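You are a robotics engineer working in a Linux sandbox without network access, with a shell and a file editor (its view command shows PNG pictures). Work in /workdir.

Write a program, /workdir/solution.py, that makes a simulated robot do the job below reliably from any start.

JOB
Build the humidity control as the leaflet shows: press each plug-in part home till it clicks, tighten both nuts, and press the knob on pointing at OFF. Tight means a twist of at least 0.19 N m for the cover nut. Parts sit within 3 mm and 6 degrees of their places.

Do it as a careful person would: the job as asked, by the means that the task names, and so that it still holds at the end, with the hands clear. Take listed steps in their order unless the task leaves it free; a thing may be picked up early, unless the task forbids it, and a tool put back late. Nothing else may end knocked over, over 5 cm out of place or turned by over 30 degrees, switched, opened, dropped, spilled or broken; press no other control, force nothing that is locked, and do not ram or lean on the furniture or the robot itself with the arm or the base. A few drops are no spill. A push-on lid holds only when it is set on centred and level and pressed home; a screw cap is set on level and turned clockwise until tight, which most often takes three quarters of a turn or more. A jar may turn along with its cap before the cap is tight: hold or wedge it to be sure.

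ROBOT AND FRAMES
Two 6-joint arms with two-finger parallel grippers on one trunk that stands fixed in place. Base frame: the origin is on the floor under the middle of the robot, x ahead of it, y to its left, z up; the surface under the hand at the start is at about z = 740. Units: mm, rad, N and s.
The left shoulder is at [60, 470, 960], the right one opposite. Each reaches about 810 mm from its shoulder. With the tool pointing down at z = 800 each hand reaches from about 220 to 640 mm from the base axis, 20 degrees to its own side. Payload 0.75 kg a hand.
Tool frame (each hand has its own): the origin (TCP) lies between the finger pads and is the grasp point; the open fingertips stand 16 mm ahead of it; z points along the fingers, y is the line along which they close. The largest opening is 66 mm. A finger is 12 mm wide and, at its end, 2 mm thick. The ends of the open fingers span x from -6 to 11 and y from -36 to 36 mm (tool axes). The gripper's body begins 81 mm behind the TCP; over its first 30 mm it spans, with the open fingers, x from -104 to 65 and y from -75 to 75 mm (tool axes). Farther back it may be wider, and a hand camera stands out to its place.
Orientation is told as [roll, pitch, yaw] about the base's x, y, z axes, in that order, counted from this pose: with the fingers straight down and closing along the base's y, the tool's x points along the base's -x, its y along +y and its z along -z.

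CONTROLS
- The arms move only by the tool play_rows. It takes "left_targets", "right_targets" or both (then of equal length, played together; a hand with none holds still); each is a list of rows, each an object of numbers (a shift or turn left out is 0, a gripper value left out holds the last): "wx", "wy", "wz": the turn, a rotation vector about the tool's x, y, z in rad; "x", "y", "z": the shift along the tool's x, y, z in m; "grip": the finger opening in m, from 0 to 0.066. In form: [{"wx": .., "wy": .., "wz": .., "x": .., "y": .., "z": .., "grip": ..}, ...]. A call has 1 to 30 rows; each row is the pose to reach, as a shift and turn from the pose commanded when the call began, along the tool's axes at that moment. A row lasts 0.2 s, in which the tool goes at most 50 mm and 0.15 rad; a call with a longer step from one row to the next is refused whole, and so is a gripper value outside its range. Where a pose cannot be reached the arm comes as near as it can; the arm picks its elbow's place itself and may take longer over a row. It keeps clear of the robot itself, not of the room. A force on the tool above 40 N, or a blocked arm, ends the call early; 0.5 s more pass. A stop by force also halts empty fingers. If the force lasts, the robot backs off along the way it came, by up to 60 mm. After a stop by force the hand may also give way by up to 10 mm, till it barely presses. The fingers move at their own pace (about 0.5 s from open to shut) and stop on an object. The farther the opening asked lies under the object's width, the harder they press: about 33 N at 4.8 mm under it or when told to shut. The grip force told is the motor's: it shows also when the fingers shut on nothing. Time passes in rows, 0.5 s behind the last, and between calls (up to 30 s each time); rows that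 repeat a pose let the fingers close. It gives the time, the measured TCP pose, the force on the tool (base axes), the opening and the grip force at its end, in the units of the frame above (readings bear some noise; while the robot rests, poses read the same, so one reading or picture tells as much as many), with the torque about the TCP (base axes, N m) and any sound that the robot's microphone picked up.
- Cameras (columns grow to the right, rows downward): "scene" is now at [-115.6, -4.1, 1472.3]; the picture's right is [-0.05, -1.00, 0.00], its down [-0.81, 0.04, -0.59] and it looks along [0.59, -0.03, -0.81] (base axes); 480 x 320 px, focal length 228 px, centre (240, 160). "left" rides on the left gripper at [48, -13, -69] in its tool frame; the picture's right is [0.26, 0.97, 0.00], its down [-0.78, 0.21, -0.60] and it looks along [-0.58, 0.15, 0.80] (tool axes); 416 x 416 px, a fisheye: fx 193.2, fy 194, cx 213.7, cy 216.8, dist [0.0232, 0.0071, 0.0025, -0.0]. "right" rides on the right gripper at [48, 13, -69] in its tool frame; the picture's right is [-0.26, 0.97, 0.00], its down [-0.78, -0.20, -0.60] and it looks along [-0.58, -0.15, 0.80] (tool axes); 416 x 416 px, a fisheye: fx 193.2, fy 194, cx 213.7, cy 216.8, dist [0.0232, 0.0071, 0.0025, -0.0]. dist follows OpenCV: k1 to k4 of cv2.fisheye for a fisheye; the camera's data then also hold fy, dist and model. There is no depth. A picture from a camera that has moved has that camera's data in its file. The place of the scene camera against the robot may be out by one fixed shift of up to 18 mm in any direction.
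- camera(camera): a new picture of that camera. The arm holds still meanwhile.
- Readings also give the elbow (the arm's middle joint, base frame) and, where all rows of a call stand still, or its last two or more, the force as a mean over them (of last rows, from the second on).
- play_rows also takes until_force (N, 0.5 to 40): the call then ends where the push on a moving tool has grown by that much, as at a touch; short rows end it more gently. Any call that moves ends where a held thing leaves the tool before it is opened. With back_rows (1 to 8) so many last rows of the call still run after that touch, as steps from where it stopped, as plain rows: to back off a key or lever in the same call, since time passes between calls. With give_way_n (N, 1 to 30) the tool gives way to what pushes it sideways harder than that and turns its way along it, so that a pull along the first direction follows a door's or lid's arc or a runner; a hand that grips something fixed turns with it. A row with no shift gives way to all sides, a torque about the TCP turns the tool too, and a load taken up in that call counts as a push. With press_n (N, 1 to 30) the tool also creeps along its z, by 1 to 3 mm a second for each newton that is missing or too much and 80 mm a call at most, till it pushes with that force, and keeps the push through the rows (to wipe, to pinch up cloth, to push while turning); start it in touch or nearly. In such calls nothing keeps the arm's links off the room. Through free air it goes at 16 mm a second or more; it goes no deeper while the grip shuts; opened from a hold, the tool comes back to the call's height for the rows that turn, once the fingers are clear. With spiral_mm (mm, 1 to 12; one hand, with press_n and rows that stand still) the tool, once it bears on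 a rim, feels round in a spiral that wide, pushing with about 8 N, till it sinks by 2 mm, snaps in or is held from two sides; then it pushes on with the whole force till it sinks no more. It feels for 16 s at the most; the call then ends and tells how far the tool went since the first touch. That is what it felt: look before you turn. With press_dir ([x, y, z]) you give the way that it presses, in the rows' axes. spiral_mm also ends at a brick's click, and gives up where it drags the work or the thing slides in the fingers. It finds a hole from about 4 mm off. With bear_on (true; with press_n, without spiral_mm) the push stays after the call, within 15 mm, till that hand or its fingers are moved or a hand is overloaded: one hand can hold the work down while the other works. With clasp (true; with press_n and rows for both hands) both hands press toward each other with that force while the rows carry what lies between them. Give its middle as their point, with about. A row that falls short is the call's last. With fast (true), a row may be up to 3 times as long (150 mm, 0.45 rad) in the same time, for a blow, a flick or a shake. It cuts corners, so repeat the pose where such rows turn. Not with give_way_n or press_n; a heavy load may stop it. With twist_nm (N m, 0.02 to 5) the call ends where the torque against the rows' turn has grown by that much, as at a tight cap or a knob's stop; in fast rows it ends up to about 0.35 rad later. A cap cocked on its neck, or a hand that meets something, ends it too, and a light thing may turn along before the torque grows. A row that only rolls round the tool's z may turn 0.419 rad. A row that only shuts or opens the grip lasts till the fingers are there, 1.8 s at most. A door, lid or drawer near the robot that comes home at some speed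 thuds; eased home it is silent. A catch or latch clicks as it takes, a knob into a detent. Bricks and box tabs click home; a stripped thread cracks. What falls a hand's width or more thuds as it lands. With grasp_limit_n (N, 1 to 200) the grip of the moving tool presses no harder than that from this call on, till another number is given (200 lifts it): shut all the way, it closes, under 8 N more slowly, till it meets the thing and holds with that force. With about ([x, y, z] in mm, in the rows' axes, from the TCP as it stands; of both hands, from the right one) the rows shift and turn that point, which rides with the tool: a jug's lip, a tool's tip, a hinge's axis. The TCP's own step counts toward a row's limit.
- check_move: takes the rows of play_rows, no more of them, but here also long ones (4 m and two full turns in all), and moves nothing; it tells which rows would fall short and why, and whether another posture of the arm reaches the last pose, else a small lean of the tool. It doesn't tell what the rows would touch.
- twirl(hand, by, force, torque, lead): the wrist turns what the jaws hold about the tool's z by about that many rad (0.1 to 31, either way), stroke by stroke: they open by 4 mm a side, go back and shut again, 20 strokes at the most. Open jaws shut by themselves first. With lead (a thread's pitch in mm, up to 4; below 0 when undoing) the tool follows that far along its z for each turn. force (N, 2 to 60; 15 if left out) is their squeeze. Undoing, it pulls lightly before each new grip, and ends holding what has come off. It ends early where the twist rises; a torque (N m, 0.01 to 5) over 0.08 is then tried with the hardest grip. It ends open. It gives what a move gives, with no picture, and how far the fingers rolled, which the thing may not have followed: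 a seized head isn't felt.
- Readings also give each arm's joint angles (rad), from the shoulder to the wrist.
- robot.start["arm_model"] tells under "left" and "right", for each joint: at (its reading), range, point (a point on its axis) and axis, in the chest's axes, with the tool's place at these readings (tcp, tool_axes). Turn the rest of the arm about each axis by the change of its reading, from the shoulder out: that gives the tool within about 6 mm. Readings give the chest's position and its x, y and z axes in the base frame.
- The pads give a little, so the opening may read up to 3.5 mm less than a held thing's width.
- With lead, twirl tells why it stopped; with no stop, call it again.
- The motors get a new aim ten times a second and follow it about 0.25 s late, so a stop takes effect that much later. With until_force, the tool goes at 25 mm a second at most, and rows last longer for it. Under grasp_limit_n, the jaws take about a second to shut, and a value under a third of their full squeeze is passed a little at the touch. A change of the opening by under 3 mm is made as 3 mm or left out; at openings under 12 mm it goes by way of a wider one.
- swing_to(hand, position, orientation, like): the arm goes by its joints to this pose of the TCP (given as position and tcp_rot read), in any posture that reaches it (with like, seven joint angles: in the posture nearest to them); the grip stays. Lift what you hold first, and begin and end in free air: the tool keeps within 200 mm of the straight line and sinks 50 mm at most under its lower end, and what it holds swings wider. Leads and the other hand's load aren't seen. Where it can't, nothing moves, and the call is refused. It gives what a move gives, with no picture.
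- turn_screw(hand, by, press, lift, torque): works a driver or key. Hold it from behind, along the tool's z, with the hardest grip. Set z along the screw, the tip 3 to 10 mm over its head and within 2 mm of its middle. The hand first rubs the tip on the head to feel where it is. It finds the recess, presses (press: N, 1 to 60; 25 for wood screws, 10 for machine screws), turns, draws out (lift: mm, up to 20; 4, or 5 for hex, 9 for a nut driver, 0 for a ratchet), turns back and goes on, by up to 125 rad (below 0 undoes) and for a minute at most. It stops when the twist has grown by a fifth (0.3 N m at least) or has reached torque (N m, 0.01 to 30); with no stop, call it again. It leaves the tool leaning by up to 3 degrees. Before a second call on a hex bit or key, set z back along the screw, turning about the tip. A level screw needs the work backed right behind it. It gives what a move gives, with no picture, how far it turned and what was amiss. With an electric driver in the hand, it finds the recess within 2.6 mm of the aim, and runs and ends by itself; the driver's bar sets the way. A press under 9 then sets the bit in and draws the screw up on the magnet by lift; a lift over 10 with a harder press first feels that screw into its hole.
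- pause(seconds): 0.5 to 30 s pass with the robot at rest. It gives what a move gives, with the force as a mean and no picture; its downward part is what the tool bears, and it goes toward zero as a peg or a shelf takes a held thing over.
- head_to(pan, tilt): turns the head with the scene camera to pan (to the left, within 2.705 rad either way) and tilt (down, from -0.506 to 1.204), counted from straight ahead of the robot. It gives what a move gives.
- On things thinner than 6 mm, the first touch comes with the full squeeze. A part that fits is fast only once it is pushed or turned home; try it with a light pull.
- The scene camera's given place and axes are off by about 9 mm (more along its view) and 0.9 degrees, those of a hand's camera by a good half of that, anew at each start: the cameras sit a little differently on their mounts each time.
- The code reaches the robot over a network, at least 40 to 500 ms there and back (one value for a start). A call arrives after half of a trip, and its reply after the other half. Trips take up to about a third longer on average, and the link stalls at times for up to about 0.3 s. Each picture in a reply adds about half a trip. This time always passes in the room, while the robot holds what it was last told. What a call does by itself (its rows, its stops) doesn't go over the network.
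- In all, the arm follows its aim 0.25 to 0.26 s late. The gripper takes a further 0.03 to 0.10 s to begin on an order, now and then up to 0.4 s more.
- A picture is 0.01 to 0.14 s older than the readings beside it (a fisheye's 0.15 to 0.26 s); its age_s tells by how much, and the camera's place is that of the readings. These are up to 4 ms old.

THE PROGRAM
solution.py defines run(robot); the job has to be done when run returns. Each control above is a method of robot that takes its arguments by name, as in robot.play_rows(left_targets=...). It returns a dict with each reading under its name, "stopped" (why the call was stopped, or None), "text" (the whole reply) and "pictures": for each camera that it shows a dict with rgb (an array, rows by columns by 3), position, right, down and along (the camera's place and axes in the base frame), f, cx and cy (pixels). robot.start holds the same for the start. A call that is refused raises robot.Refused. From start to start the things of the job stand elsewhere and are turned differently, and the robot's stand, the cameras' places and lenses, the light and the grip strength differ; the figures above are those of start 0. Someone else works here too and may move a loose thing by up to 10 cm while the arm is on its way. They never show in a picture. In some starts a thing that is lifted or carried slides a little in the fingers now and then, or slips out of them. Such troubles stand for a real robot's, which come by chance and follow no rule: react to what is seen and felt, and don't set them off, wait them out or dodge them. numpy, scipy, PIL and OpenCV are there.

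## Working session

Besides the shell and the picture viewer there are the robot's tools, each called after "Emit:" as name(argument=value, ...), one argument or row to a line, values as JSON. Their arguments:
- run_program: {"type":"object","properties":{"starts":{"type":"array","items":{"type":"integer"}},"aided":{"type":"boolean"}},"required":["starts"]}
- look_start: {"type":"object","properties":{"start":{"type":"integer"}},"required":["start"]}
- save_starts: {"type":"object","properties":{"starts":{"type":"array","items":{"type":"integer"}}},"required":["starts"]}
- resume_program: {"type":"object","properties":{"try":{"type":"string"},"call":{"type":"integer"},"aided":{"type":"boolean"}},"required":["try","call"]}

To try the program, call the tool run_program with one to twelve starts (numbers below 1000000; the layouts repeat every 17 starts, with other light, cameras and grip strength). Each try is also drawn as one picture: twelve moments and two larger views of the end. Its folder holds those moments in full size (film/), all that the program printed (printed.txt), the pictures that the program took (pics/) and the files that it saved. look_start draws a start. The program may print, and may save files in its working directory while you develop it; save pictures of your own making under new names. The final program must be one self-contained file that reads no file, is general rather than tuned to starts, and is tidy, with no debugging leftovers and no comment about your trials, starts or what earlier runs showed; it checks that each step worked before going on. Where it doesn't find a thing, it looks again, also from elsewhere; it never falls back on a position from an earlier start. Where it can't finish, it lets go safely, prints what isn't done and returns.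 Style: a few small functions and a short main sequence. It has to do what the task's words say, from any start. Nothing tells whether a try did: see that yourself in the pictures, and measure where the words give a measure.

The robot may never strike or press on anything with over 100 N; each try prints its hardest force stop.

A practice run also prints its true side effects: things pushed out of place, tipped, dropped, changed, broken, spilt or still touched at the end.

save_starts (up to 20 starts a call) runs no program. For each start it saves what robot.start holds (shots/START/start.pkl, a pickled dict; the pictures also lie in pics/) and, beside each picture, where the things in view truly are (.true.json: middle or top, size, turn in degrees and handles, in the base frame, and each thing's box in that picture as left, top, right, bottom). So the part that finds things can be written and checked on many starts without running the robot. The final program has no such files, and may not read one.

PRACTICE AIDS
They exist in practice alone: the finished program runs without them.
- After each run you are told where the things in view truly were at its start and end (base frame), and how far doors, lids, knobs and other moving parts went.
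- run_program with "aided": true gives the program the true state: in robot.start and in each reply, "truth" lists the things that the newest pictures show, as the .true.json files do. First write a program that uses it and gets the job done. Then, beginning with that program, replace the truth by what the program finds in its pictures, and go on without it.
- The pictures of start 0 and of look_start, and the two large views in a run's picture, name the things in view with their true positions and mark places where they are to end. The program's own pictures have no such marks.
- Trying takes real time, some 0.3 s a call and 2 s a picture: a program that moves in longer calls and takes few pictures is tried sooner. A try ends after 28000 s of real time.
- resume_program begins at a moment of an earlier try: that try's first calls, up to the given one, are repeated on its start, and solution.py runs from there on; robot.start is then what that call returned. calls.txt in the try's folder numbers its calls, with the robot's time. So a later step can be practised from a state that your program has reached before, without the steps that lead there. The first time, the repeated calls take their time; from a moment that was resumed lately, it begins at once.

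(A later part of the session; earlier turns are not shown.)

```bash
cd /workdir && cat src/a_geometry.py src/b_models.py src/c_vision.py
```

```text
import contextlib
import itertools

import cv2
import numpy as np
from scipy.spatial import ConvexHull
from scipy.spatial.transform import Rotation

X, Y, Z = np.eye(3)


# ---------------------------------------------------------------- poses (4 x 4 matrices, mm)

def unit(v):
    return v / np.maximum(np.linalg.norm(v, axis=-1, keepdims=True), 1e-12)


def turn(vector):
    return Rotation.from_rotvec(np.array(vector, float)).as_matrix()


def turn_vector(matrix):
    return Rotation.from_matrix(matrix).as_rotvec()


def pose(place=(0, 0, 0), axes=np.eye(3)):
    result = np.zeros(np.broadcast_shapes(np.shape(place)[:-1], np.shape(axes)[:-2]) + (4, 4))
    result[..., :3, :3], result[..., :3, 3], result[..., 3, 3] = axes, place, 1
    return result


def inverse(p):
    back = np.swapaxes(p[..., :3, :3], -1, -2)
    return pose(-(back @ p[..., :3, 3:])[..., 0], back)


def apply(p, points):
    points = np.asarray(points, float)
    return points @ np.swapaxes(p[..., :3, :3], -1, -2) + (p[..., None, :3, 3] if points.ndim > 1 else p[..., :3, 3])


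def shifted(p, shift):
    return pose(shift) @ p


def twisted(p, twist, pivot=None):
    """The pose turned by twist[3:] about the pivot (its own origin if none) and shifted by twist[:3]."""
    pivot = p[:3, 3] if pivot is None else pivot
    axes = turn(twist[3:])
    return pose(pivot - axes @ pivot + twist[:3], axes) @ p


def difference(goal, p):
    """The twist that takes p to the goal."""
    axes = goal[..., :3, :3] @ np.swapaxes(p[..., :3, :3], -1, -2)
    return np.concatenate([goal[..., :3, 3] - p[..., :3, 3], turn_vector(axes)], -1)


def distance(a, b):
    """How far two poses are apart, in mm and in degrees."""
    twist = difference(a, b)
    return np.linalg.norm(twist[..., :3], axis=-1), np.degrees(np.linalg.norm(twist[..., 3:], axis=-1))


def heading(vector):
    return np.arctan2(vector[1], vector[0])


def spread(mm, degrees):
    """Information matrix of a pose that is known this well; each figure is one value or one per axis."""
    return np.diag(np.r_[np.broadcast_to(mm, 3), np.radians(np.broadcast_to(degrees, 3))] ** -2.0)


# ---------------------------------------------------------------- shapes made of convex solids

def box(x, y, z, colour):
    return np.array(list(itertools.product(x, y, z)), float), colour


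def block(x, y, depth, width, z, colour):
    return box((x - depth / 2, x + depth / 2), (y - width / 2, y + width / 2), z, colour)


def disc(x, y, radius, z, colour, sides=16):
    angles = np.arange(sides) * 2 * np.pi / sides
    return np.array([(x + radius * np.cos(a), y + radius * np.sin(a), h) for h in z for a in angles]), colour


def frame(x, y, depth, width, wall, z, colour):
    """Four walls round a rectangular opening."""
    return ([block(x + s * (depth + wall) / 2, y, wall, width + 2 * wall, z, colour) for s in (-1, 1)]
            + [block(x, y + s * (width + wall) / 2, depth, wall, z, colour) for s in (-1, 1)])


def skin(solids, step):
    """Points about a step apart all over the solids' faces, and their corners."""
    points = []
    for corners, _ in solids:
        for a, b, c in corners[ConvexHull(corners).simplices]:
            count = int(2 * np.linalg.norm([b - a, c - b, a - c], axis=1).max() / step) + 1
            u, v = np.array(np.tril_indices(count + 1))[..., None] / count
            points.append(a + u * (b - a) + v * (c - b))
    points = np.vstack(points)
    _, first = np.unique(np.round(points / step), axis=0, return_index=True)
    return np.vstack([points[first]] + [corners for corners, _ in solids])


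class Shape:
    """Coloured convex solids, with points along their edges."""

    def __init__(self, solids, step=1.0):
        self.solids = solids
        self.colours = np.array([colour for _, colour in solids], float)
        self.corners = np.vstack([points for points, _ in solids])
        self.middles = np.array([(points.min(0) + points.max(0)) / 2 for points, _ in solids])
        self.radii = np.array([np.linalg.norm(p - m, axis=1).max() for (p, _), m in zip(solids, self.middles)])
        faces, edges, first = [], [], 0
        for points, _ in solids:
            planes, sides = self._hull(points)
            faces.append(planes)
            edges += [(first + a, first + b, n, m) for a, b, n, m in sides]
            first += len(points)
        self.is_box = np.array([len(planes) <= 6 for planes in faces])
        self.planes = np.tile(np.float32([0, 0, 0, -1]), (len(faces), max(map(len, faces)), 1))
        for i, planes in enumerate(faces):
            self.planes[i, :len(planes)] = planes
        self._sample(*map(np.array, zip(*edges)), step)

    @staticmethod
    def _hull(points):
        hull = ConvexHull(points)
        alike = np.abs(hull.equations[:, None] - hull.equations).max(2) < 1e-4
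        face = alike.argmax(1)
        sides = [(*np.delete(hull.simplices[i], k), hull.equations[i, :3], hull.equations[j, :3])
                 for i in range(len(face)) for k, j in enumerate(hull.neighbors[i]) if i < j and face[i] != face[j]]
        return hull.equations[np.unique(face)], sides

    def _sample(self, start, end, normal_a, normal_b, step):
        length = np.linalg.norm(self.corners[end] - self.corners[start], axis=1)
        count = np.round(length / step + 0.1).astype(int)
        edge = np.repeat(np.arange(len(count)), count)
        self.fraction = (np.arange(len(edge)) - np.repeat(np.cumsum(count) - count, count) + 0.5) / count[edge]
        self.start, self.end = start[edge], end[edge]
        along = self.corners[self.end] - self.corners[self.start]
        self.points = self.corners[self.start] + along * self.fraction[:, None]
        self.tangents = along / count[edge, None]
        self.normal_a, self.normal_b = normal_a[edge], normal_b[edge]
        self.rounded = np.sum(self.normal_a * self.normal_b, 1) > 0.85
        self.rank = np.arange(len(edge)) * 0.618034 % 1

    def cast(self, origin, rays):
        """Distance, colour and normal of what each ray meets first (distance inf if nothing)."""
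        to_middle = self.middles - origin
        along = np.float32(rays) @ np.float32(to_middle.T)
        outside = np.sum(to_middle ** 2, 1) - self.radii ** 2
        ray, solid = np.nonzero(along > np.where(outside > 0, np.sqrt(np.abs(outside)), -np.inf))
        depth, normals = np.full(len(ray), np.inf), np.zeros((len(ray), 3))
        height = np.float32(self.planes[..., :3] @ origin + self.planes[..., 3])
        for group, count in ((self.is_box[solid], 6), (~self.is_box[solid], self.planes.shape[1])):
            facing = self.planes[solid[group], :count, :3]
            slope = np.einsum("nkj,nj->nk", facing, np.float32(rays[ray[group]]))
            reach = -height[solid[group], :count] / np.where(slope == 0, 1e-9, slope)
            entries = np.where(slope < 0, reach, -np.inf)
            entry, leave = entries.max(1), np.where(slope >= 0, reach, np.inf).min(1)
            depth[group] = np.where((entry <= leave) & (entry > 0), entry, np.inf)
            normals[group] = facing[np.arange(len(entry)), entries.argmax(1)]
        nearest = np.full(len(rays), np.inf)
        np.minimum.at(nearest, ray, depth)
        won = np.isfinite(depth) & (depth == nearest[ray])
        colour, normal = np.zeros((len(rays), 3)), np.zeros((len(rays), 3))
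        colour[ray[won]], normal[ray[won]] = self.colours[solid[won]], normals[won]
        return nearest, colour, normal

    def facets(self, step):
        """For each colour of the surface: points about a step apart, and the area that each stands for, as a normal."""
        low, high, found = self.corners.min(0), self.corners.max(0), []
        counts = np.ceil((high - low) / step).astype(int)
        cells = low + (np.indices(counts).reshape(3, -1).T + 0.5) * (high - low) / counts
        for axis, side in itertools.product(range(3), (-1, 1)):
            origin = (low + high) / 2 + side * 3000 * np.eye(3)[axis]
            rays = unit(cells[cells[:, axis] == cells[0, axis]] - origin)
            depth, colour, normal = self.cast(origin, rays)
            area = np.prod(np.delete((high - low) / counts, axis)) * np.abs(normal[:, [axis]])
            found.append(np.c_[colour, origin + rays * np.minimum(depth, 1e4)[:, None], normal * area][np.isfinite(depth)])
        colours, points, areas = np.split(np.float32(np.vstack(found)), 3, 1)
        return [(tuple(c), points[np.all(colours == c, 1)], areas[np.all(colours == c, 1)])
                for c in np.unique(colours, axis=0).astype(int).tolist() if tuple(c) != SLOT]


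def cast(things, origin, rays):
    """Distance, colour, normal and index of the first of the (shape, pose) pairs that each ray meets."""
    depth, owner = np.full(len(rays), np.inf), np.full(len(rays), -1)
    colour, normal = np.zeros((len(rays), 3)), np.zeros((len(rays), 3))
    for i, (shape, at) in enumerate(things):
        d, c, n = shape.cast(apply(inverse(at), origin), rays @ at[:3, :3])
        nearer = d < depth
        depth[nearer], colour[nearer], normal[nearer], owner[nearer] = d[nearer], c[nearer], n[nearer] @ at[:3, :3].T, i
    return depth, colour, normal, owner


# ---------------------------------------------------------------- the kit and the gripper, as measured
# The working frame has its origin on top of the kit board's middle, x away from the robot and y to the left.
# Every part has its origin at the middle of its underside, and these same axes once it is fitted.

WOOD, POCKET, TABLE_GREY, BOARD_GREEN = (190, 160, 113), (164, 124, 85), (140, 149, 148), (44, 92, 58)
WHITE, BLACK, SLOT, NAVY, SLATE = (220, 214, 200), (54, 52, 48), (65, 65, 62), (63, 72, 77), (72, 81, 86)
STEEL, BRASS, YELLOW = (140, 136, 132), (175, 138, 58), (228, 190, 52)
RED, PURPLE, GREEN, ORANGE = (205, 62, 54), (135, 84, 162), (80, 170, 98), (236, 134, 61)
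BLUE, GREY = (62, 113, 184), (168, 171, 174)
BACKDROP = np.array([170.0, 160.0, 135.0])
LENS_CIRCLE = 222

TABLE_TOP, BOARD_SIZE, LEAFLET_FROM, WALL_HEIGHT = -12, (320, 760), 215, 400
CASE_PLACE, STAND_PLACE, PCB_LEVEL, COVER_LEVEL = (45, 0, 0), (70, 255, 8), 12, 7.5
STUDS, STUD_TOP, SOCKET_FLOOR, COVER_TOP, KNOB_LEVEL = (86, -86), 71, 3.6, 52, 64.5
SHAFT_DEPTH, THREAD, TIGHT, STROKE_OPENING = 10, 4, 0.21, 37
KNOB_HEIGHT, FOOT, FINGERTIP, PINCH = 19.8, 6, 15, np.array([3.7, 0, 13.5])

FUSE, SENSOR, RELAY, PLUG = (9, 22, 24), (14, 26, 32), (28, 22, 35), (13, 28, 26)
PLUG_INS = [("red fuse", FUSE, RED, (-2, 30)), ("purple fuse", FUSE, PURPLE, (-2, 60)),
            ("sensor", SENSOR, WHITE, (-4, -48)),
            ("first relay", RELAY, YELLOW, (36, -5)), ("second relay", RELAY, YELLOW, (36, -52)),
            ("green plug", PLUG, GREEN, (-43, 60)), ("orange plug", PLUG, ORANGE, (-43, 20)),
            ("blue plug", PLUG, BLUE, (-43, -20)), ("grey plug", PLUG, GREY, (-43, -60))]
POCKETS = [(325, RELAY), (265, RELAY), (195, FUSE), (145, FUSE), (80, SENSOR),
           (-80, PLUG), (-140, PLUG), (-200, PLUG), (-260, PLUG)]


def kit_shape():
    solids = [block(0, 0, *BOARD_SIZE, (TABLE_TOP, 0), WOOD), block(-148.8, 0, 12.5, 120, (0, 0.1), WHITE)]
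    for y, (depth, width, _) in POCKETS:
        solids += frame(-95, y, depth - 2.3, width - 2.3, 5.2, (0, 6), POCKET)
    for side in (-1, 1):
        solids.append(block(STAND_PLACE[0], STAND_PLACE[1] + side * 60, 130, 8, (0, STAND_PLACE[2]), POCKET))
        solids.append(block(CASE_PLACE[0], side * 106.3, 39.5, 11.8, (0, 5.5), NAVY))
        solids += [block(CASE_PLACE[0] + end * 71.4, side * 74.5, 11.8, 27.5, (0, 5.5), NAVY) for end in (-1, 1)]
    return Shape(solids)


def case_shape():
    solids = [block(0, 0, 129, 199, (0, 4), WHITE)] + frame(0, 0, 123.5, 193, 3.5, (0, 17.3), WHITE)
    for y in STUDS:
        solids += [disc(0, y, 4.2, (4, 54), BRASS), disc(0, y, 3.1, (54, STUD_TOP), BRASS)]
    return Shape(solids + [disc(x, y, 5, (4, PCB_LEVEL), WHITE) for x in (-48, 48) for y in (-80, 0, 80)])


def pcb_shape():
    solids = [block(0, 0, 120, 190, (0, 1.5), BOARD_GREEN), block(37, 52, 29, 35, (1.5, 29), NAVY),
              disc(0, 0, 11, (1.5, 19.5), STEEL), disc(0, 0, 3, (19.5, 70), STEEL)]
    for _, size, colour, (x, y) in PLUG_INS:
        solids += frame(x, y, size[0] - 3.5, size[1] - 3.5, 2.4, (1.5, 9.2), BLACK if size == RELAY else colour)
    solids += [disc(0, y, 4.8, (1.5, 1.55), SLOT) for y in STUDS]
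    return Shape(solids + [disc(x, y, 4, (1.5, 12.3), BLACK) for x, y in ((-24, 84), (32, -83.5), (45, -83.5))])


def plug_in_shape(size, colour):
    depth, width, height = size
    foot_colour = {FUSE: STEEL, RELAY: BLACK}.get(size, colour)
    foot = np.vstack([block(0, 0, depth - 4 - 2 * cut, width - 4 - 2 * cut, (1 - cut, FOOT), colour)[0] for cut in (0, 1)])
    solids = [block(0, 0, depth - 0.35, width - 0.35, (FOOT + 0.2, height - 0.15), colour), (foot, foot_colour)]
    if size == PLUG:
        solids += [block(0, y, depth - 0.3, 4.5, (10.3, 14.8), SLOT) for y in (-8, 0, 8)]
    if size == SENSOR:
        solids += [block(0, y, depth - 0.3, 1.6, (18, height - 0.1), SLOT) for y in (-8, -4, 0, 4, 8)]
    return Shape(solids, 0.5)


def cover_shape():
    top = (COVER_TOP, COVER_TOP + 0.05)
    return Shape([block(0, 0, 138, 208, (0, COVER_TOP), WHITE), disc(0, 0, 24.3, (COVER_TOP, 63.2), WHITE, 24),
                  disc(0, 0, 4.1, (63, 63.25), BLACK, 12), block(-55, 0, 22, 200, top, NAVY)]
                 + [disc(0, y, 3.6, top, BLACK, 12) for y in STUDS])


def nut_shape():
    return Shape([disc(0, 0, 12.35, (3, 12.7), BRASS, 24), disc(0, 0, 7.3, (0, 3), BRASS),
                  disc(0, 0, 3.2, (-0.05, 12.75), BLACK, 12)], 0.5)


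def knob_shape():
    return Shape([disc(0, 0, 15.6, (0, KNOB_HEIGHT), SLATE, 24),
                  box((-1.4, 1.4), (3, 15.2), (KNOB_HEIGHT, KNOB_HEIGHT + 0.6), WHITE)], 0.5)


def finger_solids(opening):
    """The wedges, and the knuckles behind them, in the tool's frame."""
    tip = [(x, y, FINGERTIP) for x in (-1.3, 8.7) for y in (0, 1.3)]
    wedge = np.array(tip + [(18.2, 5, -35), (18.4, 23.2, -35), (-26, 7, -55), (-26, 23, -55)])
    roll = disc(15.4, -48.5, 9.7, (5.3, 29.7), BLACK)[0][:, [0, 2, 1]]
    foot = box((-22, 16.2), (5.9, 29), (-85, -52), BLACK)[0]
    return [[((points + Y * opening / 2) * (1, side, 1), BLACK) for points in group for side in (-1, 1)]
            for group in ([wedge], [roll, foot])]


def palm_solids(camera):
    """The rail, the motor, the wrist and the two camera housings, in the tool's frame."""
    return [box((-32, 22), (-76, 76), (-108, -81), BLACK), disc(0, 0, 48, (-225, -108), BLACK),
            box((-106, -30), (-24, 24), (-145, -92), BLACK), box((20, 67), camera[1] + np.array([-18, 18]), (-104, -62), BLACK)]


TABLE = Shape([block(100, 0, 1000, 1600, (-40, TABLE_TOP), TABLE_GREY)], 500)
KIT = kit_shape()
WALLS = Shape([box((LEAFLET_FROM - 3, 500), (-250, 250), (TABLE_TOP, WALL_HEIGHT), WHITE),
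               box((-500, -345), (-700, 700), (TABLE_TOP, WALL_HEIGHT), BLACK)], 500)


# ---------------------------------------------------------------- pictures, and fitting shapes to their edges

class View:
    """A picture with its lens, the camera's pose, and what hides parts of it (in the camera's frame)."""

    def __init__(self, picture):
        self.rgb = np.float32(picture["rgb"])
        self.smooth = cv2.GaussianBlur(self.rgb, (0, 0), 0.6)
        self.focal = np.array([picture["f"], picture.get("fy", picture["f"])])
        self.centre = np.array([picture["cx"], picture["cy"]])
        self.dist = picture["dist"] if picture.get("model") == "fisheye" else None
        axes = np.array([picture["right"], picture["down"], picture["along"]]).T
        self.camera = pose(picture["position"], Rotation.from_matrix(axes).as_matrix())
        self.riders = []

    def _bulge(self, angle):
        return 1 + angle ** 2 * np.polyval(self.dist[::-1], angle ** 2)

    def project(self, points):
        local = apply(inverse(self.camera), points)
        if self.dist is None:
            scale = 1 / np.maximum(local[..., 2], 1e-3)
        else:
            radius = np.maximum(np.hypot(local[..., 0], local[..., 1]), 1e-9)
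            angle = np.arctan2(radius, local[..., 2])
            scale = angle * self._bulge(angle) / radius
        return self.centre + self.focal * local[..., :2] * scale[..., None]

    def rays(self, pixels):
        flat = (pixels - self.centre) / self.focal
        if self.dist is None:
            return unit(np.c_[flat, np.ones(len(flat))]) @ self.camera[:3, :3].T
        angle = radius = np.maximum(np.linalg.norm(flat, axis=1), 1e-9)
        for _ in range(5):
            angle = radius / self._bulge(angle)
        return np.c_[flat * (np.sin(angle) / radius)[:, None], np.cos(angle)] @ self.camera[:3, :3].T

    def shows(self, pixels, border=4):
        inside = np.all((pixels > border) & (pixels < np.array(self.rgb.shape[1::-1]) - 1 - border), -1)
        if self.dist is not None:
            inside &= np.linalg.norm(pixels - self.centre, axis=-1) < LENS_CIRCLE - border
        return inside

    def sees(self, point):
        """Whether a point is in the picture, and not behind the fingers."""
        pixel = self.project(point[None])
        return self.shows(pixel, 10)[0] and self.cast([], pixel)[0][0] > np.linalg.norm(point - self.camera[:3, 3]) - 2

    def colours(self, pixels):
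        return cv2.remap(self.smooth, np.float32(pixels), None, cv2.INTER_LINEAR, borderMode=cv2.BORDER_REPLICATE)

    def cast(self, things, pixels):
        things = things + [(shape, self.camera @ at) for shape, at in self.riders]
        return cast(things, self.camera[:3, 3], self.rays(pixels))


def lit(colour, normal):
    return colour * (0.5 + 0.5 * np.maximum(normal[:, 2:], -0.4))


def visible_edges(view, shape, at, others, spacing):
    """The edge points that should show: index, pixel, direction across, and the colour step to look for."""
    sight = shape.points - apply(inverse(at), view.camera[:3, 3])
    front_a, front_b = np.sum(sight * shape.normal_a, 1) < 0, np.sum(sight * shape.normal_b, 1) < 0
    index = np.flatnonzero(np.where(shape.rounded, front_a ^ front_b, front_a | front_b))
    pixels = view.project(apply(at, shape.points[index]))
    along = view.project(apply(at, shape.points[index] + shape.tangents[index])) - pixels
    keep = view.shows(pixels) & (shape.rank[index] * spacing < np.linalg.norm(along, axis=1))
    index, pixels, across = index[keep], pixels[keep], unit(along[keep]) @ [[0, 1], [-1, 0]]
    probes = np.vstack([pixels + across * offset for offset in (-0.7, 0.7, 0)])
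    depth, colour, normal, owner = (np.split(a, 3) for a in view.cast([(shape, at)] + others, probes))
    seen = depth[2] > np.linalg.norm(sight[index], axis=1) - 0.8
    seen &= np.all(np.isfinite(depth[:2]) | (not others), 0)
    before, after = (np.where(owner[k][:, None] < 0, BACKDROP, lit(colour[k], normal[k])) for k in (0, 1))
    same = np.all(colour[0] == colour[1], 1)
    seen &= ~same | (np.sum(normal[0] * normal[1], 1) < 0.8)
    either_way = same & (np.abs(normal[0][:, 2] - normal[1][:, 2]) < 0.4)
    mean = unit(before + after)
    step = after - before
    step = np.where(same[:, None], mean * np.where(np.sum(step * mean, 1, keepdims=True) < 0, -1, 1),
                    unit(step - 0.75 * mean * np.sum(step * mean, 1, keepdims=True)))
    return index[seen], pixels[seen], across[seen], step[seen], either_way[seen]


def edge_offsets(view, pixels, across, step, either_way, reach):
    """The three clearest colour steps across each edge point: how far off (px) and how clear (0 to 1)."""
    offsets = np.arange(-reach - 1, reach + 1.1, 0.5)
    line = pixels[:, None] + across[:, None] * offsets[:, None]
    beside = (across @ [[0, 1], [-1, 0]])[:, None]
    profile = np.einsum("nsc,nc->ns", sum(view.colours(line + k * beside) for k in (-1, 0, 1)) / 3, step)
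    slope = profile[:, 2:] - profile[:, :-2]
    slope = np.where(either_way[:, None], np.abs(slope), slope)
    left, middle, right = slope[:, :-2], slope[:, 1:-1], slope[:, 2:]
    peaks = np.where((middle > left) & (middle >= right) & view.shows(line[:, 2:-2], 2), np.maximum(middle, 0), 0)
    places = offsets[2:-2] + 0.25 * (right - left) / np.maximum(2 * middle - left - right, 1e-6)
    best = np.argsort(-peaks, 1)[:, :3 + int(reach) // 8]
    peaks = np.take_along_axis(peaks, best, 1)
    clear = peaks ** 2 / (peaks ** 2 + 3.0 ** 2 + 0.25 * peaks[:, :1] ** 2) * 1.25
    return np.where(peaks > 0, np.take_along_axis(places, best, 1), 0), clear


def edge_evidence(views, group, others, pivot, reach, spacing):
    """For the edge points of all views: their motion (px) per twist of the group, offsets and clearness."""
    found = []
    for view, (shape, at) in itertools.product(views, group):
        rest = others + [member for member in group if member[1] is not at]
        index, pixels, across, step, either_way = visible_edges(view, shape, at, rest, spacing)
        if len(index):
            points = apply(at, shape.points[index])
            slide = np.stack([np.sum((view.project(points + 0.01 * axis) - pixels) * across, 1) / 0.01
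                              for axis in (X, Y, Z)], 1)
            found.append((np.c_[slide, np.cross(points - pivot, slide)],
                          *edge_offsets(view, pixels, across, step, either_way, reach)))
    return [np.vstack(column) for column in zip(*found)]


def agreement(offsets, clear, moved, width):
    return clear * np.exp(-0.5 * ((offsets - moved[..., None]) / width) ** 2)


def best_guess(motion, offsets, clear, prior, drift, width):
    """The twist, of many drawn from the prior, under which most edge points fall on colour steps."""
    draws = np.random.default_rng(0).standard_normal((600, 6)) @ np.linalg.cholesky(np.linalg.inv(prior)).T
    draws[0] = drift
    some = slice(None, None, 1 + len(motion) // 400)
    votes = agreement(offsets[some], clear[some], (draws - drift) @ motion[some].T, width).max(2).sum(1)
    return draws[votes.argmax()] - drift


class Fit:
    """The small motion that best lays the edges of a group of (shape, pose) pairs on the views, and how well."""

    def __init__(self, views, group, others, prior, reach, pivot, spacing=2.5):
        self.motion, self.score, self.count, self.information = np.eye(4), 0.0, 0, np.zeros((6, 6))
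        drift = np.zeros(6)
        for r in [r for r in (reach, reach / 2, reach / 4, reach / 8) if r > 3.5] + [3, 2]:
            moved = [(shape, self.motion @ at) for shape, at in group]
            evidence = edge_evidence(views, moved, others, pivot + drift[:3], round(r), spacing)
            if not evidence:
                break
            twist = best_guess(*evidence, prior, drift, r / 5) if r == reach and r > 7 else np.zeros(6)
            twist = self._settle(*evidence, prior, drift, twist, np.geomspace(r / 2.5, max(r / 8, 0.6), 10))
            self.motion = twisted(self.motion, twist, pivot + drift[:3])
            drift = drift + twist
        self.pose = self.motion @ group[0][1]

    def _settle(self, motion, offsets, clear, prior, drift, twist, widths):
        for width in widths:
            moved = motion @ twist
            match = agreement(offsets, clear, moved, width)
            share = match / (match.sum(1, keepdims=True) + 0.3)
            trust = 1 / (max(width, 0.6) ** 2 * (1 + len(motion) / 150))
            self.information = trust * (motion.T * share.sum(1)) @ motion
            pull = trust * motion.T @ np.sum(share * (offsets - moved[:, None]), 1)
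            twist = twist + np.linalg.solve(self.information + prior, pull - prior @ (drift + twist))
        self.score, self.count = agreement(offsets, clear, motion @ twist, 0.8).max(1).mean(), len(motion)
        return twist


def locate(view, group, others, prior, reach, tries=1):
    """Set the view's camera to where the group's edges say it is."""
    expected, fits = view.camera, []
    draws = np.random.default_rng(1).multivariate_normal(np.zeros(6), np.linalg.inv(prior), tries)
    for draw in draws * (np.arange(tries) > 0)[:, None]:
        view.camera = twisted(expected, draw)
        fit = Fit([view], group, others, prior, reach, view.camera[:3, 3])
        fits.append((fit, inverse(fit.motion) @ view.camera))
        if fit.score > 0.6:
            break
    fit, camera = max(fits, key=lambda pair: pair[0].score)
    view.camera = camera if fit.score > 0.45 else expected
    return fit
```

```bash
cd /workdir && cat src/d_kinematics.py src/e_arm.py src/f_parts.py
```

```text
# ---------------------------------------------------------------- an arm's joints, and how it differs from its readings

UPPER_ARM, FOREARM, HAND, ELBOW_SET = 305.8, 300.0, 199.7, 0.1963
LOWEST = np.array([-3.054, -1.815, 0.36, -3.054, 0.2, -3.054])
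HIGHEST = np.array([3.054, 1.2217, 3.107, 3.054, 2.199, 3.054])
STIFFNESS, WRIST_FRICTION = np.array([100, 250, 290, 80, 80, 10]), 0.1


def about(axis, angles):
    angles = np.asarray(angles)
    return turn(np.outer(angles, axis)).reshape(*angles.shape, 3, 3)


def forward(sign, joints):
    """Tool poses in the robot's frame for rows of joint angles; sign is 1 for the right arm, -1 for the left."""
    waist, shoulder, elbow, forearm, wrist, roll = np.moveaxis(joints, -1, 0)
    swung = about(Z, sign * waist)
    upper, lower = swung @ about(Y, shoulder + ELBOW_SET), swung @ about(Y, shoulder + elbow)
    axes = lower @ about(Z, sign * forearm) @ about(Y, wrist) @ about(Z, sign * roll)
    reach = UPPER_ARM * upper[..., 2] + FOREARM * lower[..., 2] + HAND * axes[..., 2]
    return pose(reach + (60, -470 * sign, 960), axes)


def backward(sign, tools):
    """Joint angles for tool poses in the robot's frame; out of reach, the elbow's angle is out of its range."""
    axes = tools[..., :3, :3]
    x, y, z = np.moveaxis(tools[..., :3, 3] - HAND * axes[..., 2] - (60, -470 * sign, 960), -1, 0)
    span = np.sqrt(x * x + y * y + z * z)
    waist = np.arctan2(y, x)
    lift = np.arccos(np.clip((UPPER_ARM ** 2 + span ** 2 - FOREARM ** 2) / (2 * UPPER_ARM * span), -1, 1))
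    bend = np.arccos(np.clip((span ** 2 - UPPER_ARM ** 2 - FOREARM ** 2) / (2 * UPPER_ARM * FOREARM), -1, 1))
    upper = np.arctan2(np.hypot(x, y), z) - lift
    cos, sin = np.cos(waist)[..., None], np.sin(waist)[..., None]
    out, side = cos * axes[..., 0, :] + sin * axes[..., 1, :], cos * axes[..., 1, :] - sin * axes[..., 0, :]
    cos, sin = np.cos(upper + bend)[..., None], np.sin(upper + bend)[..., None]
    below, along = cos * out - sin * axes[..., 2, :], sin * out + cos * axes[..., 2, :]
    return np.stack([sign * waist, upper - ELBOW_SET, bend + ELBOW_SET, sign * np.arctan2(side[..., 2], below[..., 2]),
                     np.arccos(np.clip(along[..., 2], -1, 1)), sign * np.arctan2(along[..., 1], -along[..., 0])], -1)


def jacobian(sign, joints):
    return difference(forward(sign, joints + 1e-5 * np.eye(6)), forward(sign, joints)).T / 1e-5


def slack(joints):
    """How far the joint nearest to an end of its range is from that end."""
    return np.minimum(joints - LOWEST, HIGHEST - joints).min(-1)


class Calibration:
    """An arm's true place against the kit board, its joint offsets and its camera's seat, learnt from pictures."""

    def __init__(self, sign, base, mount):
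        self.sign, self.given_base, self.given_mount = sign, base, mount
        self.prior = np.r_[25, 25, 8, 0.01, 0.01, 0.03, 0.01, 0.01, 0.015, 0.06, 0.04, 0.06,
                           5, 5, 5, 0.007, 0.007, 0.007] ** -2.0
        self.values, self.covariance = np.zeros(18), np.diag(1 / self.prior)
        self.sightings = []
        self.base, self.offsets, self.mount = self._unpack(self.values)

    def _unpack(self, values):
        return twisted(self.given_base, values[:6], np.zeros(3)), values[6:12], twisted(self.given_mount, values[12:])

    def tool(self, joints):
        return self.base @ forward(self.sign, joints + self.offsets)

    def joints(self, tools):
        return backward(self.sign, inverse(self.base) @ tools) - self.offsets

    def _cameras(self, values, joints):
        """Camera poses: against the kit board for a row of joint angles, against the fingers for a row of NaN."""
        base, offsets, mount = self._unpack(values)
        tools = base @ forward(self.sign, np.nan_to_num(joints) + offsets)
        return np.where(np.isnan(joints[:, :1, None]), mount, tools @ mount)

    def _linear(self, joints):
        cameras = self._cameras(self.values, joints)
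        nudged = [difference(self._cameras(self.values + 1e-5 * step, joints), cameras) for step in np.eye(18)]
        return cameras, np.stack(nudged, -1) / 1e-5

    def expect(self, joints):
        """The camera's pose at these joint angles, and the information matrix of that."""
        cameras, slopes = self._linear(joints[None])
        return cameras[0], np.linalg.inv(slopes[0] @ self.covariance @ slopes[0].T + np.linalg.inv(spread(0.5, 0.12)))

    def learn(self, joints, camera, information):
        trust = np.linalg.inv(np.linalg.inv(information + spread(100, 30)) + np.linalg.inv(spread(0.4, 0.1)))
        self.sightings.append((joints, camera, trust))
        joints, seen, trust = map(np.array, zip(*self.sightings))
        for first in (True, False, False):
            cameras, slopes = self._linear(joints)
            misses = difference(seen, cameras)
            weights = 1 / (1 + np.einsum("ni,nij,nj->n", misses, trust, misses) / 20)
            weights[-1] = 1 if first else weights[-1]
            pulls = weights[:, None, None] * slopes.transpose(0, 2, 1) @ trust
            self.covariance = np.linalg.inv((pulls @ slopes).sum(0) + np.diag(self.prior))
            self.values = self.values + self.covariance @ (np.einsum("nki,ni->k", pulls, misses) - self.prior * self.values)
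        self.base, self.offsets, self.mount = self._unpack(self.values)


# ---------------------------------------------------------------- moving an arm

class Setback(Exception):
    """A step did not go as planned."""


class Arm:
    """One arm. Its joints are soft and stick, so each is aimed past its goal."""

    def __init__(self, robot, name, kit):
        self.robot, self.name, self.sign = robot, name, 1 if name == "right" else -1
        self.heard = ""
        self.read(robot.start)
        self.seat = inverse(forward(self.sign, self.joints)) @ View(robot.start["pictures"][name]).camera
        self.model = Calibration(self.sign, inverse(kit), self.seat)
        self.hand, self.drift = Hand(self.seat[:3, 3]), np.eye(4)
        self.aim = self.joints
        self.load = self.hold = self.first_hold = self.width = None

    @property
    def tool(self):
        return self.drift @ self.model.tool(self.joints)

    @property
    def shoulder(self):
        return apply(self.model.base, (60, -470 * self.sign, 960))

    def joints_for(self, tools):
        return self.model.joints(inverse(self.drift) @ tools)

    def read(self, reply):
        self.reply, self.opening = reply, reply[self.name + "_opening"]
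        self.heard += reply.get("heard", "")
        self.force = np.array(reply.get(self.name + "_mean force", reply[self.name + "_contact_force"]))
        self.joints = np.delete(reply[self.name + "_joint angles"], 2)
        axes = Rotation.from_euler("xyz", reply[self.name + "_tcp_rot"]).as_matrix() * (-1, 1, -1)
        self.refine(pose(reply[self.name + "_position"], axes), 0.0005)

    def order(self, control, **arguments):
        try:
            self.read(control(**arguments))
        except self.robot.Refused as refusal:
            raise Setback(f"the {self.name} arm refused: {refusal}") from None

    def refine(self, tool, joint_error):
        """Sharpen the coarse joint readings with the reading of the tool's pose."""
        slopes = jacobian(self.sign, self.joints)
        pulls = slopes.T @ spread(0.1, 0.07)
        miss = difference(tool, forward(self.sign, self.joints))
        self.joints = self.joints + np.linalg.solve(pulls @ slopes + np.eye(6) / joint_error ** 2, pulls @ miss)

    def play(self, aims, grips=None, **options):
        """Play rows of aimed joint angles, each with a finger opening if grips are given."""
        for first in range(0, len(aims), 30):
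            batch = np.array(aims[first:first + 30])
            steps = inverse(forward(self.sign, self.aim)) @ forward(self.sign, batch)
            table = np.c_[steps[:, :3, 3] / 1000, turn_vector(steps[:, :3, :3])]
            if grips is not None:
                table = np.c_[table, np.clip(np.broadcast_to(grips, len(aims))[first:first + 30], 0, 66) / 1000]
            rows = [dict(zip(("x", "y", "z", "wx", "wy", "wz", "grip"), row)) for row in table.tolist()]
            self.order(self.robot.play_rows, **{self.name + "_targets": rows}, **options)
            self.aim = batch[-1]
            if self.reply["stopped"]:
                self.aim = self.joints
                raise Setback(f"the {self.name} arm was stopped: {self.reply['stopped']}")
            if "out of reach" in self.reply["text"]:
                self.resume()
                raise Setback(f"the {self.name} arm fell short")

    def between(self, start, end, pace):
        """Joint angles up to the end, so that the tool goes at most pace mm, or 1/300 of that in rad, a row."""
        tools = forward(self.sign, np.linspace(start, end, 21))
        mm, degrees = distance(tools[1:], tools[:-1])
        count = int(np.ceil(20 * max(mm.max(), 300 * np.radians(degrees.max()), 1e-6) / pace))
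        return list(np.linspace(start, end, count + 1)[1:])

    def strain(self, joints, force):
        """How far the joints give when the load is pushed straight down with that force."""
        slopes = jacobian(self.sign, joints)
        lever = forward(self.sign, joints)[:3, :3] @ self.hold[:3, 3]
        return -force * (slopes[2] + np.cross(lever, Z) @ slopes[3:]) / 1000 / STIFFNESS

    def leads(self, joints):
        """How far the aim has to lie ahead of each joint, at the least, to move it backward and forward."""
        out = np.hypot(*(forward(self.sign, joints)[:2, 3] - (60, -470 * self.sign))) / 700
        friction = np.array([[-3, -36 * out, -11, -3, -6, -3], [2, -10 * out, -4, 2, 0, 2]]) / 1000
        return friction + (self.strain(joints, -self.load.weight) if self.load else 0)

    def sweep(self, route, pace=36, grip=None, **options):
        """Go briskly through a list of joint angles."""
        aims = [self.aim] + [np.minimum(joints + self.leads(joints).mean(0), HIGHEST - 0.002) for joints in route]
        self.play([row for a, b in zip(aims, aims[1:]) for row in self.between(a, b, pace)], grip, **options)

    def resume(self):
        """Aim the arm at where it is, by its joints, so that its aim is known exactly again."""
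        aim = np.minimum(self.joints + self.leads(self.joints).mean(0), HIGHEST - 0.002)
        tool = forward(self.sign, aim)
        angles = Rotation.from_matrix(tool[:3, :3] * (-1, 1, -1)).as_euler("xyz")
        self.order(self.robot.swing_to, hand=self.name, position=tool[:3, 3].tolist(), orientation=angles.tolist(),
                   like=np.insert(aim, 2, 0).tolist())
        self.aim = aim

    def way_to(self, tool):
        """The joint motion toward a pose nearby; small errors are left to the joints that stick least."""
        size = np.abs(difference(tool, self.tool) * (1, 1, 1, 200, 200, 200)).max()
        damping, way = np.diag(((0.002 + 0.003 * size) * np.array([1, 1, 0.7, 2, 2, 2])) ** -2), np.zeros(6)
        for _ in range(3):
            slopes = np.kron(np.eye(2), self.model.base[:3, :3]) @ jacobian(self.sign, self.joints + way + self.model.offsets)
            pulls = slopes.T @ spread((0.25, 0.25, 0.6), 0.4)
            miss = difference(tool, self.drift @ self.model.tool(self.joints + way))
            way = way + np.linalg.solve(pulls @ slopes + damping, pulls @ miss - damping @ way)
        return way

    def step(self, tool, pace=4, grip=None):
        """Go slowly to a pose nearby."""
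        way, lead = self.way_to(tool), self.aim - self.joints
        if slack(self.joints + way) < -0.1:
            raise Setback(f"the {self.name} arm cannot reach there")
        backward_lead, forward_lead = self.leads(self.joints)
        lead = np.select([way < -0.001, way > 0.001], [np.minimum(lead, backward_lead), np.maximum(lead, forward_lead)], lead)
        aims = np.minimum(self.between(self.joints + lead, self.joints + way + lead, pace), HIGHEST - 0.002)
        self.play(self.between(self.aim, aims[0], 30) + list(aims[1:]), grip)

    def settle(self, tool, within=1.0, tries=4, leeway=1):
        """Step to a pose till it is within so many mm and degrees, and in height within leeway times as many mm.
        Returns whether it came close."""
        for steps in range(tries + 3):
            miss = difference(tool, self.tool) * (1, 1, 1 / leeway, 57, 57, 57)
            error = np.linalg.norm(miss.reshape(2, 3), axis=1).max() / within
            blocked = steps and miss[2] < 0 and self.force[2] > 14
            if error < (1 if steps < tries else 2.5) or blocked or steps == tries + 2:
                return error < 2.5
            self.step(tool)

    def push(self, force, tool=None):
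        """Push the load straight down with that force, from where it is or from a pose of the tool nearby."""
        way = self.strain(self.joints, force) + (0 if tool is None else self.way_to(tool))
        leads = self.leads(self.joints)
        aim = np.minimum(self.joints + way + np.select([way < -0.005, way > 0.005], leads, leads.mean(0)), HIGHEST - 0.002)
        self.play(self.between(self.aim, aim, 4 if 0 < force < 5 else 10) + [aim] * 4)

    def bear_down(self, aims, force, **options):
        self.play(aims, press_n=force, press_dir=(-forward(self.sign, self.aim)[2, :3]).tolist(), **options)

    def seek(self, width):
        """Bear down lightly and feel round for a hole."""
        with contextlib.suppress(Setback):
            self.bear_down([self.aim] * 3, 8, spiral_mm=width)
        self.resume()

    def grip(self, opening, force=200):
        self.play([self.aim] * 2, opening, grasp_limit_n=force)


# ---------------------------------------------------------------- the parts, and the ways to hold them

def grasps(pinches, leans):
    """Tool poses, widths and costs for (closing axis, width, point, cost) pinches, leaning about that axis."""
    tools, widths, costs = [], [], []
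    for closing, width, point, cost in pinches:
        down = -X if abs(closing[2]) > 0.5 else -Z
        along = about(closing, np.radians(leans)) @ down
        axes = np.stack([np.cross(closing, along), np.broadcast_to(closing, along.shape), along], -1)
        tools += list(pose(point - axes @ PINCH, axes))
        widths, costs = widths + [width] * len(leans), costs + [cost] * len(leans)
    return np.array(tools), np.array(widths), np.array(costs)


def round_pinches(diameter, height, cost=0.0, count=24):
    return [(axes[:, 0], diameter, Z * height, cost) for axes in about(Z, np.arange(count) * 2 * np.pi / count)]


class Part:
    """A part: its shape and colour, how it can be held and can lie, where it belongs, and where it is."""

    def __init__(self, name, shape, colour, ways, rests, twins, seat, rise=45, weight=0.0):
        self.name, self.shape, self.colour, self.rise, self.weight = name, shape, colour, rise, weight
        self.grasps, self.widths, self.costs = ways
        self.middle = (shape.corners.min(0) + shape.corners.max(0)) / 2
        self.size = np.ptp(shape.corners, axis=0)
        self.small = bool(self.size.max() < 50)
        self.round = self.small and twins != 2
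        self.rests = turn(np.radians(rests))
        self.twins = pose(axes=about(Z, np.arange(twins) * 2 * np.pi / twins))
        self.skin = skin(shape.solids[:2], 3 if self.small else 6)
        self.underside = self.skin[self.skin[:, 2] < 2]
        self.facets = shape.facets(self.size.max() / 7 if self.small else 12)
        self.seat, self.pose, self.information, self.fitted = pose(CASE_PLACE) @ seat, None, None, False
        self.misses, self.taken_from = [], None

    @property
    def centre(self):
        return apply(self.pose, self.middle)

    def flipped(self, at):
        return at @ pose(2 * self.middle * (0, 1, 1), turn(X * np.pi))

    def is_seated(self, above=2.5):
        """Whether the part is at its seat, or at most so far above it."""
        miss = difference(self.pose, self.seat @ self.twins)
        askew = np.linalg.norm(miss[:, 3:] * (1, 1, len(self.twins) < 3), axis=1).min()
        return np.hypot(*miss[0, :2]) < 2.5 and -2.5 < miss[0, 2] < above and askew < np.radians(5.5)

    def face(self, direction):
        """The normal of the part's side that is nearest to a direction, both in its own frame."""
        flat = len(self.twins) == 2 or abs(direction[2]) > 0.7
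        return unit(direction * (np.abs(direction) == np.abs(direction).max() if flat else (1, 1, 0)))

    def squeezed(self, hold):
        """The pose in the tool's frame that the part takes when the fingers shut on it."""
        hold = twisted(hold, np.r_[0, 0, 0, np.cross(hold[:3, :3] @ self.face(hold[1, :3]), Y)], PINCH)
        return shifted(hold, -Y * apply(hold, self.middle)[1])

    def resting(self, axes, x, y, level):
        """Poses with these axes, the middle over x and y and the lowest corner at that level."""
        place = -axes @ self.middle + (x, y, 0)
        place[..., 2] = level - (axes[..., 2, :] @ self.shape.corners.T).min(-1)
        return pose(place, axes)


def plug_in(name, size, colour, socket):
    depth, width, height = size
    spots = [(Y, width, X * off, abs(off) / 5) for off in (0, 2.5, -2.5, 6, -6, 9.5, -9.5) if abs(off) < max(depth / 2 - 4, 3)]
    spots += [(X, depth, Y * off, 0.3 + abs(off) / 5) for off in (0, 6, -6) if size == RELAY or not off]
    pinches = [(side * axis, across, Z * level + off, cost + extra) for side in (-1, 1) for axis, across, off, cost in spots
               for level, extra in ((height - 10, 0), (height - 5, 0.6))]
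    pinches += [(side * Z, height, Z * height / 2, 1) for side in (-1, 1)]
    rests = [(0, 0, 0), (0, 90, 0), (90, 0, 0), (180, 0, 0)]
    return Part(name, plug_in_shape(size, colour), colour, grasps(pinches, np.arange(-180, 180, 5)), rests, 2,
                pose((*socket, PCB_LEVEL + SOCKET_FLOOR)))


def ceiling(points):
    """Points under the cover, raised to its inside and left out where it has holes."""
    inside = np.all(np.abs(points[:, :2]) < (64, 99), 1, keepdims=True)
    from_holes = np.hypot(points[:, :1], points[:, 1:2] - (0, *STUDS)).min(1)
    return (points + inside * Z * (COVER_TOP - 3))[from_holes > 8]


def all_parts():
    upright, leans = [(0, 0, 0)], np.arange(-80, 81, 5)
    pinches = [pinch for size in ((22, 7, 0), (22, 11, 1), (6, 32, 1), (6, 52, 2)) for pinch in round_pinches(*size)]
    pcb = Part("circuit board", pcb_shape(), BOARD_GREEN, grasps(pinches, leans), upright, 1, pose(Z * PCB_LEVEL), 70, 0.6)
    pinches = round_pinches(48.6, 56.5) + round_pinches(48.6, 59, 2.5)
    cover = Part("cover", cover_shape(), WHITE, grasps(pinches, leans), upright, 1, pose(Z * COVER_LEVEL), 90, 2.3)
    nuts = [Part(f"{side} nut", nut_shape(), BRASS, grasps(round_pinches(24.7, 8), np.arange(-180, 180, 10)),
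                 upright + [(90, 0, 0), (180, 0, 0)], 24, pose((0, y, COVER_LEVEL + COVER_TOP)))
            for side, y in zip(("left", "right"), STUDS)]
    knob = Part("knob", knob_shape(), SLATE, grasps(round_pinches(31.2, 11), np.arange(-180, 180, 10)),
                upright + [(90, 0, 0), (180, 0, 0)], 1, pose(Z * (COVER_LEVEL + KNOB_LEVEL)))
    knob.costs += 4 * (knob.grasps[:, 2, :3] @ unit(np.array([44, 0, -74])) < 0.55)  # the camera has to see the pointer
    cover.underside = ceiling(cover.underside)
    return pcb, [plug_in(*row) for row in PLUG_INS], cover, nuts, knob
```

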